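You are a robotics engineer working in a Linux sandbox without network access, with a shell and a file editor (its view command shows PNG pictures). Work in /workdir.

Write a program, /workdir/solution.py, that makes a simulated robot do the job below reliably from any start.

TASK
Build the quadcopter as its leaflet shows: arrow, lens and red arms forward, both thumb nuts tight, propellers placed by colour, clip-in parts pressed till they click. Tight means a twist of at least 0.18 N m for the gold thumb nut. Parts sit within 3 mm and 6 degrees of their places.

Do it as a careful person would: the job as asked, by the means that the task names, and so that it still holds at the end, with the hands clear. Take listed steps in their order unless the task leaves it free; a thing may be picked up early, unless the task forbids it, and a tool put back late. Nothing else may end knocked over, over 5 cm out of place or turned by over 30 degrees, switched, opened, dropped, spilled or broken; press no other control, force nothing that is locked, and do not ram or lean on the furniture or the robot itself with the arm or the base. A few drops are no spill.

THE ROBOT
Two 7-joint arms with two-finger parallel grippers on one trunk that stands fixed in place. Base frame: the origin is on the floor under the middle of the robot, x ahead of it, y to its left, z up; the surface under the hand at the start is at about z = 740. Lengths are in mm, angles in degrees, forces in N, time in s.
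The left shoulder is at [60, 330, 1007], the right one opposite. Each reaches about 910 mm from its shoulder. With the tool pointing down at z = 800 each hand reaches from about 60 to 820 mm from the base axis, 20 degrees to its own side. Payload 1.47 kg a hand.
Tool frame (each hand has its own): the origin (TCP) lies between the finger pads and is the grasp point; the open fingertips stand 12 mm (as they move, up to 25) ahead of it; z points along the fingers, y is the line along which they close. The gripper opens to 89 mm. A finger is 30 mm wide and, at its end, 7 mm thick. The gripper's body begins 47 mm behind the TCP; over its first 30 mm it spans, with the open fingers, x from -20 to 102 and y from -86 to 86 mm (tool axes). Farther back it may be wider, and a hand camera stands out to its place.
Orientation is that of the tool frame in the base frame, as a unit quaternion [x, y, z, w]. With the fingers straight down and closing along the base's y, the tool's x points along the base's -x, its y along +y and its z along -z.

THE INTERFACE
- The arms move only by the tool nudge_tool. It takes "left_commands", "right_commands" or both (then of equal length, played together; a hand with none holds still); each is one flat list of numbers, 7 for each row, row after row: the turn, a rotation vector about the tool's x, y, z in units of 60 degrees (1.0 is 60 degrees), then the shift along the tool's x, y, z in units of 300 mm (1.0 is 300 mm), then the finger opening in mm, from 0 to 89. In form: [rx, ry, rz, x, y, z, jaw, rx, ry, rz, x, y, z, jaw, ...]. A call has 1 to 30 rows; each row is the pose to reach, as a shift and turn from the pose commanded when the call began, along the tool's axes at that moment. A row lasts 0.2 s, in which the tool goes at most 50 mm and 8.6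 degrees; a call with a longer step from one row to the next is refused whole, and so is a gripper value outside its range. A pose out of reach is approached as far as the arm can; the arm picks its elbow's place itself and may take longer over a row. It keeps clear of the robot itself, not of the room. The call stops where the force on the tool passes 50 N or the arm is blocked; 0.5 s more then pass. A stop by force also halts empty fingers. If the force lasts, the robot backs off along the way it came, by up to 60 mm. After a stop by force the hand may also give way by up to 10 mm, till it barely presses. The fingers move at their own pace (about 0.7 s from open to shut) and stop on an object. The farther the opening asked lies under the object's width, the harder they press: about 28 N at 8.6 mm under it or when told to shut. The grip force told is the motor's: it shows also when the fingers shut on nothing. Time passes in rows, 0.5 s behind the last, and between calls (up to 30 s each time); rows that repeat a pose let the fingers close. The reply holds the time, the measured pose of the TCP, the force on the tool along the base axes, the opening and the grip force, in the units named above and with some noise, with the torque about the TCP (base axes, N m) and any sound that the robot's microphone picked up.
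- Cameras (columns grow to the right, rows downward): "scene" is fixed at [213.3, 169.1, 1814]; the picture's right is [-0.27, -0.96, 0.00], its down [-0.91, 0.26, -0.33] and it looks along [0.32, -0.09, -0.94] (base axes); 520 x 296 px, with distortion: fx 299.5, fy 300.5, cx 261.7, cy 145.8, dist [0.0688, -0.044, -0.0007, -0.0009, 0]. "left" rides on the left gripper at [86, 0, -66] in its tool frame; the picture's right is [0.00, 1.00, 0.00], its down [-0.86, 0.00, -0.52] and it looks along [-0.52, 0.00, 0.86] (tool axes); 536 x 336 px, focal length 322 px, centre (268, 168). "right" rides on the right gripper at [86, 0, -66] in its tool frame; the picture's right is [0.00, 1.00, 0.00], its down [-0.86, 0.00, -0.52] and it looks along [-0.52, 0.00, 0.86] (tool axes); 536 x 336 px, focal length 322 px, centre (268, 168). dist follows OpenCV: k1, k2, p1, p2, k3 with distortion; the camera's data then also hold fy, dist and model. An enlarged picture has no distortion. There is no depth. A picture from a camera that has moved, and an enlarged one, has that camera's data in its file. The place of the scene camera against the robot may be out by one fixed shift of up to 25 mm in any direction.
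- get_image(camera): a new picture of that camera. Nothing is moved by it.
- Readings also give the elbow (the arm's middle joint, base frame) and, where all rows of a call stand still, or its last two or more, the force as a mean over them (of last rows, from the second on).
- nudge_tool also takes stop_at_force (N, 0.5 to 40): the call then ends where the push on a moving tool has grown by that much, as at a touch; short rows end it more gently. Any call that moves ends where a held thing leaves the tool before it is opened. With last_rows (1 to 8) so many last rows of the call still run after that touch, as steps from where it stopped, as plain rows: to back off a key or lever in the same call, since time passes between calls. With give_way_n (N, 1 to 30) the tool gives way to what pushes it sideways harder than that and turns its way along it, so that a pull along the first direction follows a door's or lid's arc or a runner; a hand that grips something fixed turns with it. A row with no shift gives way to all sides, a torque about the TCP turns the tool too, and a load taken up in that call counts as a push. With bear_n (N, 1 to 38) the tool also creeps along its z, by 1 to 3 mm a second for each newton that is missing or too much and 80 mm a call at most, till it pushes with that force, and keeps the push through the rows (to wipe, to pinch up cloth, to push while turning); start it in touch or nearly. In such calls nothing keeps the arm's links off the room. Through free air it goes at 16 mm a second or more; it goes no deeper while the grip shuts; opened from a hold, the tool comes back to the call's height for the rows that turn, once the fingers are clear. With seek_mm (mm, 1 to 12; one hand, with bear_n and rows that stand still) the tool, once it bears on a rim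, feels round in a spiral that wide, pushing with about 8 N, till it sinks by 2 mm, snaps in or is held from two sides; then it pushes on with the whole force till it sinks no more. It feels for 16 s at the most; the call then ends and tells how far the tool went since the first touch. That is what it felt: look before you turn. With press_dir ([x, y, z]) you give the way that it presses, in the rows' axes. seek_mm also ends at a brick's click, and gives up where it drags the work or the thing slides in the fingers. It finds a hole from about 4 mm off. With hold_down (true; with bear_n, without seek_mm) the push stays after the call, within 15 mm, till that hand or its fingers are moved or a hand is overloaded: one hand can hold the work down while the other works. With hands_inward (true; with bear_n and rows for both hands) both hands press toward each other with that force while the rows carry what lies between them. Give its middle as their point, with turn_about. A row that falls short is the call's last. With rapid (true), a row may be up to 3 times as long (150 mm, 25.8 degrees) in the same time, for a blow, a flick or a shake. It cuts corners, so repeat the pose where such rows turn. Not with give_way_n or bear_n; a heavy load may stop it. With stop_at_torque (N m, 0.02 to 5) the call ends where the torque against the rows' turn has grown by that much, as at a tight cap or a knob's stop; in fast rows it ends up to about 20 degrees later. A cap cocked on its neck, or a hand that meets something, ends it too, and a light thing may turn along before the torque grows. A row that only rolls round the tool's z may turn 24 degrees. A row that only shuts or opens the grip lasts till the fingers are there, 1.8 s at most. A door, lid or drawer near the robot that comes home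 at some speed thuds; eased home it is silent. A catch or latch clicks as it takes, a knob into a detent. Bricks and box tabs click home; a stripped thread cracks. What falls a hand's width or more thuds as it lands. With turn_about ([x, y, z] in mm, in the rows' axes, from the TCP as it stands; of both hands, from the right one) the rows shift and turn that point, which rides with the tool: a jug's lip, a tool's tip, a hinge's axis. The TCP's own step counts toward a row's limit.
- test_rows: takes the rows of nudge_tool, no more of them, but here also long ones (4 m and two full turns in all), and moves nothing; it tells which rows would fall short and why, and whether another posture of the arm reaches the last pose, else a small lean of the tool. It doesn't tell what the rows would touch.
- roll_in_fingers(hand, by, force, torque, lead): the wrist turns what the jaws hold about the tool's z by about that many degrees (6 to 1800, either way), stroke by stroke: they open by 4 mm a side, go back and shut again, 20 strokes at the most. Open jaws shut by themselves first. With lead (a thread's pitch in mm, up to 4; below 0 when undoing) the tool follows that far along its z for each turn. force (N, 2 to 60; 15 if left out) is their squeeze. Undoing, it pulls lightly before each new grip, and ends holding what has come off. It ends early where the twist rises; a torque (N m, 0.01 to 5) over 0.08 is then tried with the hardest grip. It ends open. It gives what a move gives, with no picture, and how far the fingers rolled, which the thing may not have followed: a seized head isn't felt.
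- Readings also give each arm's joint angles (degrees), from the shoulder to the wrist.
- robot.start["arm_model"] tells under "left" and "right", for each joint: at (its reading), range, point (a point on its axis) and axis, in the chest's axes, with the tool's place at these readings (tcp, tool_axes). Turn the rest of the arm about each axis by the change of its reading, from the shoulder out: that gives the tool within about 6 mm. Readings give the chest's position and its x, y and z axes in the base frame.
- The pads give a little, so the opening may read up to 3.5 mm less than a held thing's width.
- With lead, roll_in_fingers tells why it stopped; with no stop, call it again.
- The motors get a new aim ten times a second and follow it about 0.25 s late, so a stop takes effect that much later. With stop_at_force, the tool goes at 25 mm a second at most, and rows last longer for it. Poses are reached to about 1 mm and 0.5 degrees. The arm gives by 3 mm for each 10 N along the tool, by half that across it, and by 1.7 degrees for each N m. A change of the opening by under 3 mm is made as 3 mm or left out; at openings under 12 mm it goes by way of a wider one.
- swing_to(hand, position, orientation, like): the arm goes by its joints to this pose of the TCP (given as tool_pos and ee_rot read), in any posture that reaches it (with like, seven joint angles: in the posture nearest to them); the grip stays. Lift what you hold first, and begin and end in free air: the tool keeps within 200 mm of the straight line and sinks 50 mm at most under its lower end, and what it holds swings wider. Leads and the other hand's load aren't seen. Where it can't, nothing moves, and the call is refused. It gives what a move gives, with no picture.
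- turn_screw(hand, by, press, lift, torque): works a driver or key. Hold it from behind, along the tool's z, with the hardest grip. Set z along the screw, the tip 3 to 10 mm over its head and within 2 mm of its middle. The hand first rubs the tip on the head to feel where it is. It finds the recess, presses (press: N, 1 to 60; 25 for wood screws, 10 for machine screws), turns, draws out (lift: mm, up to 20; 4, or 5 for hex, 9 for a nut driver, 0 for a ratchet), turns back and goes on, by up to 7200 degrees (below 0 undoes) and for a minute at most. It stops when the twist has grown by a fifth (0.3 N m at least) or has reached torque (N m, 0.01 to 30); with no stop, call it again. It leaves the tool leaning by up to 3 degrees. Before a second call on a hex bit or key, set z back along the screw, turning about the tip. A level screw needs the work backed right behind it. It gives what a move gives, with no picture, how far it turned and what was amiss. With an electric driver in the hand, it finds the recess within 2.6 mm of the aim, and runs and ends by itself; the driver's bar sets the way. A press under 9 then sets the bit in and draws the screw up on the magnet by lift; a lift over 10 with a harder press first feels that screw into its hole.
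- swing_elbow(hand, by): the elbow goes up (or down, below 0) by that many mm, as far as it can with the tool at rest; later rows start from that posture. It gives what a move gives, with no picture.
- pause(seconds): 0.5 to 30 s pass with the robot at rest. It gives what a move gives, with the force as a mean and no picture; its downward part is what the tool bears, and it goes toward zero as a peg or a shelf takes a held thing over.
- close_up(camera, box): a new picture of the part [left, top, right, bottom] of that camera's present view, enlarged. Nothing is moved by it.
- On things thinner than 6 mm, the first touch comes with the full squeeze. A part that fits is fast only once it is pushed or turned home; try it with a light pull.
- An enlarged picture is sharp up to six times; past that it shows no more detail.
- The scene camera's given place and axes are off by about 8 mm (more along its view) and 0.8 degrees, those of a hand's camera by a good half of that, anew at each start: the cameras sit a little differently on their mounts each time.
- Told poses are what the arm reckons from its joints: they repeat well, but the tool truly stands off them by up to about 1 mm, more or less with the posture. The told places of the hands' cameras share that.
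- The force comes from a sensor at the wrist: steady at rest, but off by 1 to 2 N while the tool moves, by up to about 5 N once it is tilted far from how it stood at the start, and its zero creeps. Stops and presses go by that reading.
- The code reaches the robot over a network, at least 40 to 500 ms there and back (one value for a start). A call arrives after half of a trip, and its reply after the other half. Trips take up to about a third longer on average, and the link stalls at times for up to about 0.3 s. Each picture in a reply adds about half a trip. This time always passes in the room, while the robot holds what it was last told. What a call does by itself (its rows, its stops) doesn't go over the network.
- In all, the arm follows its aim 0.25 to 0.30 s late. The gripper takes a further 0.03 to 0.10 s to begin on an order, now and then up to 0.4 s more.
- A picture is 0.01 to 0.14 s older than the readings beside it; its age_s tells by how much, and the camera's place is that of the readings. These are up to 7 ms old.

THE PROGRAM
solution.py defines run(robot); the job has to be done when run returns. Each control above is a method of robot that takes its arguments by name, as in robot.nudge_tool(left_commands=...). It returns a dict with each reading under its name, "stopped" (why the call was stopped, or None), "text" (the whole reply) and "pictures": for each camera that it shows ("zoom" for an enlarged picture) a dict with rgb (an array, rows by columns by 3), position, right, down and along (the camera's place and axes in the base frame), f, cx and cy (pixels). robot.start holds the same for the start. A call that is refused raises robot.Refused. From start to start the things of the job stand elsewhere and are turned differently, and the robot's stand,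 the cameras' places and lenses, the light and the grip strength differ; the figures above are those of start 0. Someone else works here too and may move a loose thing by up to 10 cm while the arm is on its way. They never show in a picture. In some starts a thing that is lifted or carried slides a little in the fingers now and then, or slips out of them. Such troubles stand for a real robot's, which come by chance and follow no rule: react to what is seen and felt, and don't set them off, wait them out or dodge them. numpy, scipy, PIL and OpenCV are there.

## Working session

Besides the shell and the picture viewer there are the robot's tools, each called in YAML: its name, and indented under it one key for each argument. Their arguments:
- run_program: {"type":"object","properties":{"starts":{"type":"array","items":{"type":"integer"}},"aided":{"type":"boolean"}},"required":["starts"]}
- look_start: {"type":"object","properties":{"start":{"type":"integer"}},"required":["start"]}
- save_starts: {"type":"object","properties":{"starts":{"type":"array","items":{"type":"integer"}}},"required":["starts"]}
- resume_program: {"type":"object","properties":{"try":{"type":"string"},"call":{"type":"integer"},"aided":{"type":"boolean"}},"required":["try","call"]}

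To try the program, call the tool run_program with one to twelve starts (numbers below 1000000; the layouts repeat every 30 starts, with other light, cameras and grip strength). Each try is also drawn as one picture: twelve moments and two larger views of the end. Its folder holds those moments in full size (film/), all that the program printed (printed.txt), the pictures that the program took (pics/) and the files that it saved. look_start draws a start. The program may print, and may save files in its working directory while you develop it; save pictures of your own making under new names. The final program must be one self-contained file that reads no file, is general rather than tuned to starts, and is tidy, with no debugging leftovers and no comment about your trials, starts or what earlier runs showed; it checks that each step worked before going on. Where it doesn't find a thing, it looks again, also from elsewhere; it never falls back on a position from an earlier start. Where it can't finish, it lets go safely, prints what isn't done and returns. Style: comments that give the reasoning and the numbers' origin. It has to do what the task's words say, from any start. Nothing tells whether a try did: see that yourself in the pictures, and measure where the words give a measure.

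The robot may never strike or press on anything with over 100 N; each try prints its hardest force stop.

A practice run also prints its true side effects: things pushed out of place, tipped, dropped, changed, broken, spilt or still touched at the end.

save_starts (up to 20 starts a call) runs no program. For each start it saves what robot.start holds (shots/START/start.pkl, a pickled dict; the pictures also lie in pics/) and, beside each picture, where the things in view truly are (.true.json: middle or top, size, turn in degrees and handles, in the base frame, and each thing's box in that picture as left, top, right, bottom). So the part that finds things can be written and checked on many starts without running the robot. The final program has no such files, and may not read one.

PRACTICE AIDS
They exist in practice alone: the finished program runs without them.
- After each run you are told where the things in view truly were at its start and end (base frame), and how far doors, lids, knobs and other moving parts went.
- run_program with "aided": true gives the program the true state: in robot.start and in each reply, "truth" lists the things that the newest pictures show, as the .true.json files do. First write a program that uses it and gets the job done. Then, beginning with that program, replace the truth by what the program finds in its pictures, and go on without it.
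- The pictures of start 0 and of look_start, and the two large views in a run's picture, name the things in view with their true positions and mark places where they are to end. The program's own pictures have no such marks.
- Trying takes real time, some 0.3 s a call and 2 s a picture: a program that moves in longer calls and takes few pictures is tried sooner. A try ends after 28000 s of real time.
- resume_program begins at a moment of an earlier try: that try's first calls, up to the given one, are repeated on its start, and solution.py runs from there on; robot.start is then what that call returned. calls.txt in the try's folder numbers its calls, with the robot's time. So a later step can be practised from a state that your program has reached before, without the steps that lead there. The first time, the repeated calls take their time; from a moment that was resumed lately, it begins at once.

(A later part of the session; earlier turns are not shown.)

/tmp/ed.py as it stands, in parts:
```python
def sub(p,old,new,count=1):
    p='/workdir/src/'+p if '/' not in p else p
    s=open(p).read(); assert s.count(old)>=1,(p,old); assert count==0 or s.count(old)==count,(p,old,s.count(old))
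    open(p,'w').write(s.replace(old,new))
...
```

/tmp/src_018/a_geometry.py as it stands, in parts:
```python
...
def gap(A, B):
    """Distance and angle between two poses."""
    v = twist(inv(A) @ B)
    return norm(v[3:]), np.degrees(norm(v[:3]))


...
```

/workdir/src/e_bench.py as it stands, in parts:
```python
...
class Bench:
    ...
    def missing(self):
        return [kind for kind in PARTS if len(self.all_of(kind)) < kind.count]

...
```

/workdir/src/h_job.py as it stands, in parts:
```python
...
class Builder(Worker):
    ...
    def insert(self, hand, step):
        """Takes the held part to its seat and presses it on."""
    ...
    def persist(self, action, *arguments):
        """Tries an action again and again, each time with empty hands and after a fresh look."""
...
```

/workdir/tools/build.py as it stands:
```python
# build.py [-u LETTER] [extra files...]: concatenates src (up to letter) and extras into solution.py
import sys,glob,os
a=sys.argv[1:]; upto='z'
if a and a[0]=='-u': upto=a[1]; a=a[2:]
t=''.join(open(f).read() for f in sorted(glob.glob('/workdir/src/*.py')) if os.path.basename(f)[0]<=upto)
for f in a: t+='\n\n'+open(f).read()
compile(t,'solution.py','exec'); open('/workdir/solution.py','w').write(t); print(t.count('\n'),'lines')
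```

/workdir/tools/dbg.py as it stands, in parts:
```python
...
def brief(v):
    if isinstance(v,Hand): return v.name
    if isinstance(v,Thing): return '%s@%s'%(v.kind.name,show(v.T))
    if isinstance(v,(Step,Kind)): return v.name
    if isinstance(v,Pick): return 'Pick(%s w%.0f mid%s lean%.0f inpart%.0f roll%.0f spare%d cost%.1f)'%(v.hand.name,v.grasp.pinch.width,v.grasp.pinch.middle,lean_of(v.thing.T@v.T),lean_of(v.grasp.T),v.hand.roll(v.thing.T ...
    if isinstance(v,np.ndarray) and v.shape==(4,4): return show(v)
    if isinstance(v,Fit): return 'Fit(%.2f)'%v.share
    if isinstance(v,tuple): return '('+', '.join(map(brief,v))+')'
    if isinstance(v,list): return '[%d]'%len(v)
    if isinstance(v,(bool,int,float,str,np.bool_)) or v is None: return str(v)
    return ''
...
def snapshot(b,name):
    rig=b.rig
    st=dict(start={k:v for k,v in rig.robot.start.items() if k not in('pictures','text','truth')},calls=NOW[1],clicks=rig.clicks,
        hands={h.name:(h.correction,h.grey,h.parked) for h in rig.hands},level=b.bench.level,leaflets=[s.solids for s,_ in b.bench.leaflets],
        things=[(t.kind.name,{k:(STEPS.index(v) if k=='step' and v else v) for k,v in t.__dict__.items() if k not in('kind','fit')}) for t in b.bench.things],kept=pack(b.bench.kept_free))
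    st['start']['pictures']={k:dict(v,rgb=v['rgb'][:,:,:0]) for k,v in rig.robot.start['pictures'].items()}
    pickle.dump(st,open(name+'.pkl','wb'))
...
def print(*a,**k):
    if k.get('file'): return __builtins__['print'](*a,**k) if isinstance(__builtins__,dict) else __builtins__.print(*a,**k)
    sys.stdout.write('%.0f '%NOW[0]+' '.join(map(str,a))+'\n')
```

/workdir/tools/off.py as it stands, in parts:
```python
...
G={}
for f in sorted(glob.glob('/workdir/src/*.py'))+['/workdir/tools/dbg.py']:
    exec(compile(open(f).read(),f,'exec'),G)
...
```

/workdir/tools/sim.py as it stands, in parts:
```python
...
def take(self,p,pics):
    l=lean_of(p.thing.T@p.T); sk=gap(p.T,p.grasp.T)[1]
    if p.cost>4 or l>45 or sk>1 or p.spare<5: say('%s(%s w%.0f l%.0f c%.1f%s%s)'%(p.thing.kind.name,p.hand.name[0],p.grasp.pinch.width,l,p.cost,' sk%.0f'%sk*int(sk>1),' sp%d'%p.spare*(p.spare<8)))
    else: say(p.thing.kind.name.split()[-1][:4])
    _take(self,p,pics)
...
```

```bash
cd /workdir && cat src/h_job.py
```

```text
# ---------------------------------------------------------------------------
# The job
# ---------------------------------------------------------------------------
class Step:
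    """One part to mount.

    seat: its pose in the hub's frame. entry: how far over the seat it first meets what guides it.
    clips: whether it clicks. lean: how far the tool may lean meanwhile.
    """

    def __init__(self, name, kind, seat, entry, clips, lean=25):
        self.name, self.kind, self.entry, self.clips, self.lean = name, kind, entry, clips, lean
        # Push fits take up to 30 N. The other parts slide on, and a nut takes its thread, at 5 N or so.
        self.push = 35 if clips else 9
        self.bases = ARMS if kind in PROPELLERS else [PLATE] if kind is BATTERY else [HUB]  # what it goes on
        # Heights are known to within 2 mm, so a part that gets this low is surely in its guide.
        self.rim = max(entry - 3, 4)
        turns = kind.folds or 24
        self.seats = [seat @ turn(Z, 360 * k / turns) for k in range(turns)]


CORNERS = {"front right": 45, "front left": 135, "rear left": 225, "rear right": 315}
# In the leaflet's order. The propellers lie across their arms, where the fingers have most room.
STEPS = (
    [Step("flight controller", CONTROLLER, shift(z=12), 5.3, True)]
    + [Step(corner + " arm", RED_ARM if "front" in corner else WHITE_ARM, turn(Z, angle) @ shift(100), 17, False)
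       for corner, angle in CORNERS.items()]
    + [Step("top plate", PLATE, shift(z=34), 14.5, False)]
    + [Step(end + " thumb nut", NUT, shift(0, y, 37), 11.5, False) for end, y in (("front", 56), ("rear", -56))]
    + [Step("battery", BATTERY, shift(z=37), 11, True), Step("GPS mast", MAST, shift(0, -87, 12), 21, True, 70),
       Step("nose camera", CAMERA, shift(0, 90, 12), 9.5, True)]
    + [Step(corner + " propeller", kind, turn(Z, CORNERS[corner]) @ shift(150, 0, 52.4) @ turn(Z, 90), 9.6, True)
       for corner, kind in (("front right", ORANGE), ("rear left", ORANGE), ("front left", GREEN), ("rear right", GREEN))])

THREAD, LEAD = 4.8, 0.8  # a nut takes its thread this far over its seat, and goes down this much a turn
# N m. The task asks for 0.18, and the wrist's reading is good to about 0.02.
TIGHT, TIGHT_ENOUGH = 0.28, 0.21
TRIES = 6
# Where a part is tried when it stands on the rim of its seat, in mm toward the camera and
# sideways. A seat catches a part from about 1.2 mm off, and depth is what a picture tells worst.
GROPES = [(0, 0), (1.5, 0), (-1.5, 0), (0, 1.5), (0, -1.5), (3, 0), (-3, 0)]
# Spots over which six pictures, each about 720 by 450 mm, cover the bench; and others between them.
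FIRST_LOOKS = [(420, 350), (740, 380), (720, 40), (480, -20), (420, -350), (740, -380)]
SECOND_LOOKS = [(x, y) for y, xs in ((450, (380, 600, 800)), (170, (760, 560, 340)),
                                     (-170, (340, 560, 760)), (-480, (800, 600, 380))) for x in xs]


class Builder(Worker):
    # -- getting ready --

    def get_to_know(self):
        """Surveys the bench and calibrates both cameras on the hub plate."""
        bench, self.bench.things = self.bench, []
        by_hand = self.overview(FIRST_LOOKS)
        for hand, pictures in by_hand.items():
            hand.grey = bench_grey(pictures)
            for picture in pictures:
                picture.balance(hand.grey)
        pictures = sum(by_hand.values(), [])
        bench.find_leaflets(pictures)
        bench.take_stock(pictures, [HUB], together=False)
        if not bench.all_of(HUB):
            bench.take_stock(sum(self.overview(SECOND_LOOKS, 330).values(), []), [HUB], together=False)
        if not bench.all_of(HUB):
            raise Trouble("the hub plate is nowhere to be seen")
        levels = []
        for hand in (self.rig.right, self.rig.left):
            views = self.views(hand, bench.hub, [(330, -110, 22), (210, -50, 30), (230, 10, 12), (420, 60, 15), (220, 120, 30)])
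            hand.correction, T, count = calibrate(views, HUB, bench.hub.T)
            if count < 3:
                raise Trouble("the hub plate didn't show clearly enough")
            bench.move_hub(T)
            levels.append(T[2, 3])
            for picture in by_hand[hand]:
                picture.camera = picture.told @ hand.correction
        bench.level = np.mean(levels)
        bench.find_leaflets(pictures)
        bench.take_stock(pictures, BOARDS + PARTS)
        if bench.missing():
            bench.take_stock(sum(self.overview(SECOND_LOOKS, 330).values(), []), BOARDS + PARTS)
        self.ready = True

    def look_again(self):
        """A new survey. Where something is missing then, it is sought on the quadcopter, and from nearer and other places."""
        bench = self.bench
        for spots, distance in ((FIRST_LOOKS, 430), (SECOND_LOOKS, 330)):
            pictures = sum(self.overview(spots, distance).values(), [])
            bench.refresh(pictures)
            bench.take_stock(pictures, PARTS)
            if bench.missing() and spots is FIRST_LOOKS:
                wishes = [(330, 0, 0), (300, -60, 25), (300, 60, 25)]
                pictures = self.views(self.nearest_hand(bench.hub.middle), bench.hub, wishes, 130)
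                bench.fit_core(pictures, 3)
                bench.take_stock(pictures, PARTS, perched=True)
            if not bench.missing():
                return

    def clear(self, site, *but):
        """Moves the loose parts, but for these kinds, out of the way of a quadcopter built there."""
        self.bench.kept_free = [(step.kind.shape, site @ step.seats[0]) for step in STEPS] + [(HUB.shape, site)]
        for thing in self.planner.in_the_way(site):
            if thing.kind not in but:
                self.move_aside(thing)

    def move_aside(self, thing):
        """Lays a loose part on a free spot; tells whether it could be taken."""
        pictures = self.locate(thing, self.nearest_hand(thing.middle))
        pick = self.planner.relay(thing, thing.kind.rests)
        if pick:
            self.take(pick, pictures)
            self.lay_aside(pick.hand)
        return bool(pick)

    def settle_hub(self):
        """Draws the hub plate to where both hands reach all of the finished quadcopter."""
        planner, hub = self.planner, self.bench.hub
        site = planner.site()
        if site is None:
            return
        self.clear(site)
        for pick in itertools.islice(planner.picks(hub, self.rig.hands), 40):
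            goals = sorted((site, site @ turn(Z, 180)), key=lambda T: abs(pick.hand.roll(T @ pick.grasp.T)))
            goals = [T for T in goals if planner.can_set(pick.hand, T @ pick.grasp.T, pick.grasp.pinch.width, hub)]
            if goals:
                self.take(pick, [])
                self.put_down(pick.hand, goals[0])
                return self.find_hub(self.views(pick.hand, hub, [(260, 0, 18)]), 4)
        raise Trouble("the hub plate can't be taken")

    def find_hub(self, pictures, mm=2.0):
        if not self.bench.fit_core(pictures, mm):
            raise Trouble("the quadcopter isn't where it was")

    # -- one part --

    def fetch(self, step):
        """Ends with a part in a hand, held so that it can go to its seat; returns that hand."""
        bench, planner, kind = self.bench, self.planner, step.kind
        for _ in range(5):
            if not bench.loose(kind):
                raise Trouble(f"no {kind.name} is in sight")
            plans = {thing: planner.direct(thing, step, self.rig.hands) for thing in bench.loose(kind)}
            thing = min(plans, key=lambda thing: (plans[thing].cost if plans[thing] else 50) - 100 * thing.seen)
            pictures = self.locate(thing, plans[thing].hand if plans[thing] else self.nearest_hand(thing.middle))
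            direct = planner.direct(thing, step, self.rig.hands)
            relay = None if direct and direct.cost < 5 else planner.relay(thing, kind.rests[:1])
            if relay and direct and (thing.laid or relay.cost > direct.cost - 1):
                relay = None
            pick = relay or direct or planner.handover(thing, step)
            if pick is None:
                pick = relay = planner.relay(thing, kind.rests)
            if pick is None:
                if not any(self.move_aside(other) for other in bench.neighbours(thing)):
                    raise Trouble(f"the fingers can't get at the {kind.name}")
                continue
            self.take(pick, pictures)
            hand = pick.hand if pick in (relay, direct) else self.hand_over(pick.hand, step)
            if pick is not relay and self.seat_of(hand, step) is not None:
                return hand
            self.lay_aside(hand, step)
            thing.laid = True
        raise Trouble(f"no good hold was found on the {kind.name}")

    def seat_of(self, hand, step):
        """The seat to which the held part can go as it is held, or None."""
        tool, pinch = inv(hand.load.T), hand.load.pinch
        if not pinch.firm or lean_of(tool) > step.lean + 12:
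            return None
        # Should the fingertips land on the seat's rim just before the part is home, a fingertip does the rest.
        return self.planner.seat_for(hand, shift(z=2.5) @ tool, pinch.width, step.seats, spare=-1.5)

    def aim(self, hand, step, seat):
        """Looks at the held part and its seat in one picture, so that the camera's errors cancel."""
        bench, load = self.bench, hand.load
        over = bench.hub.T @ seat @ inv(load.T)
        # Right over its motor, a propeller and the fingers would hide the shaft.
        aside = np.copysign(28, over[:3, 1] @ (hand.shoulder - over[:3, 3])) * (step.kind in PROPELLERS)
        hover = pose(over[:3, 1] * aside + Z * max(step.entry + 14, 45 - seat[2, 3])) @ over
        if gap(hand.tool, hover)[0] < 60:
            hand.follow([shift(z=max(0, hover[2, 3] - hand.tool[2, 3])) @ hand.tool, hover], mm=15)
        else:
            self.travel(hand, hover)
        picture = hand.picture()
        if not self.check_load(hand, picture) or self.seat_of(hand, step) is None:
            raise Trouble(f"the {step.kind.name} has shifted in the fingers")
        picture.hands.append((step.kind.shape, picture.tool @ load.T))
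        hand.tool = picture.tool
        base = self.find_base(step, picture)
        return base.T @ inv(base.home) @ seat

    def find_base(self, step, picture):
        """Measures the part on which a step's seat is."""
        bench = self.bench
        base = min((thing for thing in bench.built() if thing.kind in step.bases), key=lambda thing: gap(thing.seat, step.seats[0])[0])
        found = bench.fit_core([picture], 2) and base.kind not in ARMS
        if not bench.fit_mounted(base, [picture]) and not found:
            raise Trouble("the quadcopter isn't where it was")
        return base

    def push(self, hand, home, force, rim=np.inf):
        """Lowers the tool from free air and presses, till a click, that force or 5 mm under the height home.

        More than rim over home it presses lightly only. Returns how far over home it got.
        """
        zero, clicks, guarded, trace = hand.force, self.rig.clicks, False, []
        for _ in range(40):
            load, height = hand.force - zero, hand.tool[2, 3] - home
            trace.append('%.1f:%.0f' % (height, load[2]))
            if self.rig.clicks > clicks or height < -4.5 or load[2] > (min(force, 11) if height > rim else force):
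                break
            # After a touch the hand gives way till it barely presses, so a plain step has to follow.
            guarded = not guarded and load[2] < 1.2 and height > 1
            if guarded:
                hand.follow([shift(z=-height - 3) @ hand.tool], mm=3, stop_at_force=3)
            else:
                # The arm gives 0.15 mm to a newton from the side; most of that is given up at each step.
                hand.nudge([shift(*0.1 * load[:2], -1.5) @ hand.tool] * 2)
        log('PUSH', *trace, 'CLICK' * (self.rig.clicks - clicks), load)
        # The spring is taken out of the arm, all but 4 N, or it would plunge when the fingers open.
        hand.nudge([shift(*0.1 * load[:2], 0.28 * max(0, load[2] - 4)) @ hand.tool] * 2)
        return height

    def insert(self, hand, step):
        """Takes the held part to its seat and presses it on."""
        load, clicks = hand.load, self.rig.clicks
        seat = self.seat_of(hand, step)
        for ahead, aside in GROPES:
            place = self.aim(hand, step, seat)
            goal = place @ inv(load.T)
            goal = pose(carry(turn(Z, yaw_of(goal)), (ahead, aside, 0))) @ goal
            hand.follow([shift(z=step.entry + 12) @ goal, shift(z=step.entry + 5) @ goal], mm=8, stop_at_force=5)
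            if gap(hand.tool, shift(z=step.entry + 5) @ goal)[0] > 3:
                raise Trouble(f"something is in the way of the {step.name}")
            height = self.push(hand, goal[2, 3], step.push, step.rim)
            self.mind_load(hand)
            if height < step.rim:
                break
        else:
            raise Trouble(f"the {step.name} didn't go onto its seat")
        thing = load.thing
        thing.T, thing.step, thing.home, thing.seat = place, step, seat, inv(self.bench.hub.T) @ place
        self.bench.things.append(thing)
        self.let_go(hand, load.pinch.width)
        thing.fast = self.rig.clicks > clicks if step.clips else abs(height) < 2.5 and step.kind is not NUT
        self.rise(hand)
        return thing

    def verify(self, thing):
        """Makes sure by sight that a part stands over its seat."""
        hand, bench = min(self.rig.hands, key=lambda hand: hand.parked), self.bench
        T = shift(z=THREAD * (thing.kind is NUT and not thing.rolled))
        # A glance from where the hand is will do if the part was felt to go on; else it takes two views.
        for glance in (True, False) if (thing.fast or thing.kind is NUT) and not hand.parked else (False,):
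            pictures = [self.picture_of(hand, None)] if glance else self.views(hand, thing, [(230, -45, 25), (230, 45, 35)], 90)
            if bench.fit_core(pictures, 2):
                for picture in pictures:
                    picture.blockers = bench.hiders(thing)
                fit = fit_pose(thing.kind.shape, T @ thing.T, pictures, stiffness(2, 1.5, thing.anchor), (3, 2, 1, 0.7))
                off = inv(T @ thing.T) @ fit.T
                miss = carry(off, thing.anchor) - thing.anchor
                if fit.share > 0.4 and norm(miss[:2]) < 2.5 and miss[2] < 4.5 and angle_between(off[:3, 2], Z) < 6:
                    return
        self.find_hub(pictures)
        thing.T = fit.T
        self.unseat(thing)

    def unseat(self, thing):
        """A part that isn't on its seat counts as loose again, and will be picked up anew."""
        name, thing.step, thing.seat, thing.fast = thing.step.name, None, None, False
        raise Trouble(f"the {name} isn't on its seat")

    def press_on(self, thing, force):
        """Presses on a mounted part with shut fingers; returns how far over its seat it stands."""
        plan = self.planner.fingertip(thing)
        if plan is None:
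            raise Trouble(f"no fingertip gets at the {thing.step.name}")
        (hand, T), was = plan, thing.T
        hand.jaw = 0.0
        self.travel(hand, shift(z=45) @ T)
        base = self.find_base(thing.step, self.picture_of(hand, None))
        T = base.T @ inv(base.home) @ thing.home @ inv(was) @ T
        self.slide(hand, shift(z=35) @ T)
        height = self.push(hand, T[2, 3], force, thing.step.rim + 2)
        self.rise(hand)
        return height

    def tighten(self, nut):
        """One hand holds the hub, or it would turn along; the other runs the nut down."""
        for turner in sorted(self.rig.hands, key=lambda hand: -hand.side * (nut.middle - self.bench.hub.middle)[1]):
            plan = self.planner.steadying(turner, nut)
            if plan:
                break
        else:
            raise Trouble("the hands have no room to turn the nut and hold the quadcopter")
        over, pick = plan
        turner.jaw = NUT.shape.high[0] * 2 + 12
        self.travel(turner, shift(z=35) @ over)
        self.grip(pick, [], alone=False)
        left = max(0, THREAD - nut.rolled / 360 * LEAD)
        picture = self.picture_of(turner, carry(nut.T, NUT.shape.points), nut)
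        fit = fit_pose(NUT.shape, shift(z=left) @ nut.T, [picture], stiffness(0.5, (1.5, 1.5, 0.3)), (3, 2, 1, 0.7))
        if fit.share < 0.35:
            raise Trouble("the thumb nut isn't on its stud")
        over = shift(*(fit.T - nut.T)[:2, 3]) @ over
        self.slide(turner, shift(z=left) @ over, slow=True)
        twists = []
        for _ in range(6):
            # The fingers follow the nut down, but no farther than its seat.
            lead = LEAD * np.clip((turner.tool[2, 3] - over[2, 3]) / 2, 0.05, 1)
            reply = self.rig.call("roll_in_fingers", hand=turner.name, by=1800, force=15, torque=TIGHT, lead=float(lead))
            nut.rolled += abs(reply.get("fingers rolled", 0))
            log('ROLL', rel(over, turner.tool), reply[turner.name + '_torque'], reply['stopped'], pick.hand.force, nut.rolled)
            # Weak fingers slip short of the twist asked for; the reply then tells how much they gave.
            told = re.search(r"about ([\d.]+) N m", reply["stopped"] or "")
            if reply["stopped"]:
                twists.append(TIGHT if "torque asked" in reply["stopped"] else float(told[1]) if told else 0.0)
                if twists[-1] in (0, TIGHT) or len(twists) > 2:
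                    break
        self.let_go(turner, 28)
        self.let_go(pick.hand, pick.grasp.pinch.width)
        self.rise(turner)
        self.park(pick.hand)
        if max(twists, default=0) < TIGHT_ENOUGH:
            raise Trouble("the thumb nut didn't come tight")
        # A twist that rises after far too few turns may be a jam.
        if nut.rolled < 0.6 * 360 * THREAD / LEAD and self.press_on(nut, 4) > 2.5:
            raise Trouble("the thumb nut is stuck over its seat")
        nut.fast = True

    def mount(self, step):
        thing = self.bench.mounted(step)
        if thing is None:
            self.clear(self.bench.hub.T, step.kind)
            thing = self.insert(self.fetch(step), step)
        if not (step.clips and thing.fast):
            self.verify(thing)
        if step.kind is NUT:
            self.tighten(thing)
        elif not thing.fast:
            clicks = self.rig.clicks
            height = self.press_on(thing, step.push)
            thing.fast = self.rig.clicks > clicks if step.clips else abs(height) < 2.5
            if not thing.fast:
                self.unseat(thing)

    def inspect(self):
        """Every clip that was heard to take has to hold still."""
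        clipped = [thing for thing in self.bench.built() if thing.step and thing.step.clips]
        for thing in reversed(clipped):
            if self.rig.clicks < len(clipped) and thing.kind is not CONTROLLER:
                self.verify(thing)
                self.press_on(thing, thing.step.push)

    # -- when something goes wrong --

    def empty_hands(self):
        for hand in self.rig.hands:
            load = hand.load
            if load and load.thing in self.bench.things:
                self.let_go(hand, load.pinch.width)
        for hand in self.rig.hands:
            self.rise(hand)
        for hand in self.rig.hands:
            if hand.load:
                self.lay_aside(hand)

    def persist(self, action, *arguments):
        """Tries an action again and again, each time with empty hands and after a fresh look."""
        for self.attempt in range(TRIES):
            try:
                if self.attempt:
                    self.empty_hands()
                    if self.ready:
                        self.look_again()
                action(*arguments)
                return True
            except Exception as trouble:  # also a refused call, or a fit that has nothing to go by
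                print(f"Trouble: {trouble}.")
        return False

    def undone(self):
        return [step for step in STEPS if not getattr(self.bench.mounted(step), "fast", False)]

    def build(self):
        going = self.persist(self.get_to_know) and self.persist(self.settle_hub)
        return self.go_on(going)

    def go_on(self, going=True):
        # The last check may find a part gone from its seat; there is a second round for that.
        for _ in range(2):
            going = going and all(self.persist(self.mount, step) for step in self.undone())
            going = going and self.persist(self.inspect)
        self.ready = False
        self.persist(self.stand_back)
        return self.undone()

    def stand_back(self):
        self.empty_hands()
        for hand in self.rig.hands:
            self.park(hand)


def run(robot):
    undone = Builder(robot).build()
    print("Not done: " + ", ".join(step.name for step in undone) + "." if undone else "The quadcopter is built.")
```

```bash
cd /workdir && cat tools/ed.py tools/off.py tools/xr.py && python3 - <<'E'
import sys; sys.path.insert(0,'tools')
from ed import *
sub('tools/sim.py',"' sp%d'%p.spare*(p.spare<8)","' sp%d'%p.spare*int(p.spare<8)")
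sub('tools/dbg.py',"*(gap(v.T,v.grasp.T)[1]>1)","*int(gap(v.T,v.grasp.T)[1]>1)")
E
python3 tools/build.py tools/dbg.py; ls runs/*/s_hub* ; time python3 tools/sim.py runs/020_*/s_hub*
```

```text
def sub(p,old,new,count=1):
    p='/workdir/src/'+p if '/' not in p else p
    s=open(p).read(); assert s.count(old)>=1,(p,old); assert count==0 or s.count(old)==count,(p,old,s.count(old))
    open(p,'w').write(s.replace(old,new))
def between(p,a,b,new):
    p='/workdir/src/'+p if '/' not in p else p
    s=open(p).read(); i=s.index(a); j=s.index(b,i) if b else len(s)
    open(p,'w').write(s[:i]+new+s[j:])
# offline harness: exec solution (dev build) in a scratch dir
import os,sys,glob,subprocess
os.environ['OMP_NUM_THREADS']='1'
os.makedirs('/tmp/off',exist_ok=True); os.chdir('/tmp/off')
G={}
for f in sorted(glob.glob('/workdir/src/*.py'))+['/workdir/tools/dbg.py']:
    exec(compile(open(f).read(),f,'exec'),G)
G['print']=print
globals().update({k:v for k,v in G.items() if not k.startswith('__')})
class Done(BaseException): pass
def slow_push(self,hand,home,force,rim=np.inf):
    zero,clicks=hand.force,self.rig.clicks; T0=hand.load.T.copy(); hub0=self.bench.hub.T.copy()
    print('grasp',show(inv(T0)),'open',hand.opening)
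    for i in range(26):
        load,height=hand.force-zero,hand.tool[2,3]-home
        if height<8:
            QUIET[0]+=1; p=hand.picture(); self.check_load(hand,p); QUIET[0]-=1
            print('h%.1f'%height,'F',load,'inhand',rel(T0,hand.load.T),p.n)
        if self.rig.clicks>clicks or height<-4.5 or load[2]>25: break
        hand.nudge([shift(z=-1.5)@hand.tool]*2)
    print('click',self.rig.clicks-clicks,height)
    raise Done
def run(robot):
    Builder.push=slow_push
    b=restore(robot,'/workdir/runs/018_start106/s00_52.pkl')
    try: b.mount(STEPS[0])
    except Done: pass
2395 lines
runs/013_start24/s_hub.pkl
runs/017_start60/s_hub_60.pkl
runs/017_start62/s_hub_35.pkl
runs/017_start67/s_hub_35.pkl
runs/017_start69/s_hub_35.pkl
runs/018_start101/s_hub_35.pkl
runs/018_start102/s_hub_60.pkl
runs/018_start106/s_hub_35.pkl
runs/018_start115/s_hub_60.pkl
runs/018_start90/s_hub_60.pkl
runs/018_start92/s_hub_35.pkl
runs/018_start93/s_hub_60.pkl
runs/018_start97/s_hub_83.pkl
runs/020_start102/s_hub_60.pkl
runs/020_start106/s_hub_35.pkl
runs/020_start125/s_hub_35.pkl
runs/020_start138/s_hub_35.pkl
ok start102 817s cpu15 : plat put cont arm arm arm arm plat put plat nut nut battery(r w34 l23 c4.0) GPS mast(r w8 l47 c4.6 sp3) put GPS mast(l w44 l67 c2.8) came prop prop prop prop
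ok start106 845s cpu18 : plat put cont arm arm arm arm plat nut nut battery(r w68 l42 c4.0 sp5) put batt mast put GPS mast(l w44 l68 c3.3) came put came prop prop prop prop
ok start125 850s cpu16 : prop put plat put cont arm arm arm arm top plate(l w41 l39 c4.0) put plat nut nut batt mast put mast came put came prop prop prop prop
ok start138 870s cpu12 : plat put cont arm arm arm arm top plate(l w75 l25 c5.7) put plat nut nut batt GPS mast(r w8 l46 c4.2) put GPS mast(r w44 l68 c3.3) nose camera(r w26 l58 c6.2 sk24) !reach right st335 roll-129 put_down<put_down<lay_aside<fetch !reach right st335 roll-129 set_jaw<let_go<put_down<put_down put came prop prop prop prop HANDOVER
real	0m33.016s
user	1m2.392s
sys	0m0.188s
```

```bash
cd /workdir && cat > tools/xr.py <<'E'
def run(robot):
    b=Builder(robot); ok=b.persist(b.get_to_know); snapshot(b,'s_hub_%d'%NOW[1])
    print(ok,[k.name for k in b.bench.missing()],len(b.bench.things))
E
python3 tools/build.py tools/dbg.py tools/xr.py
```

```text
2400 lines
```

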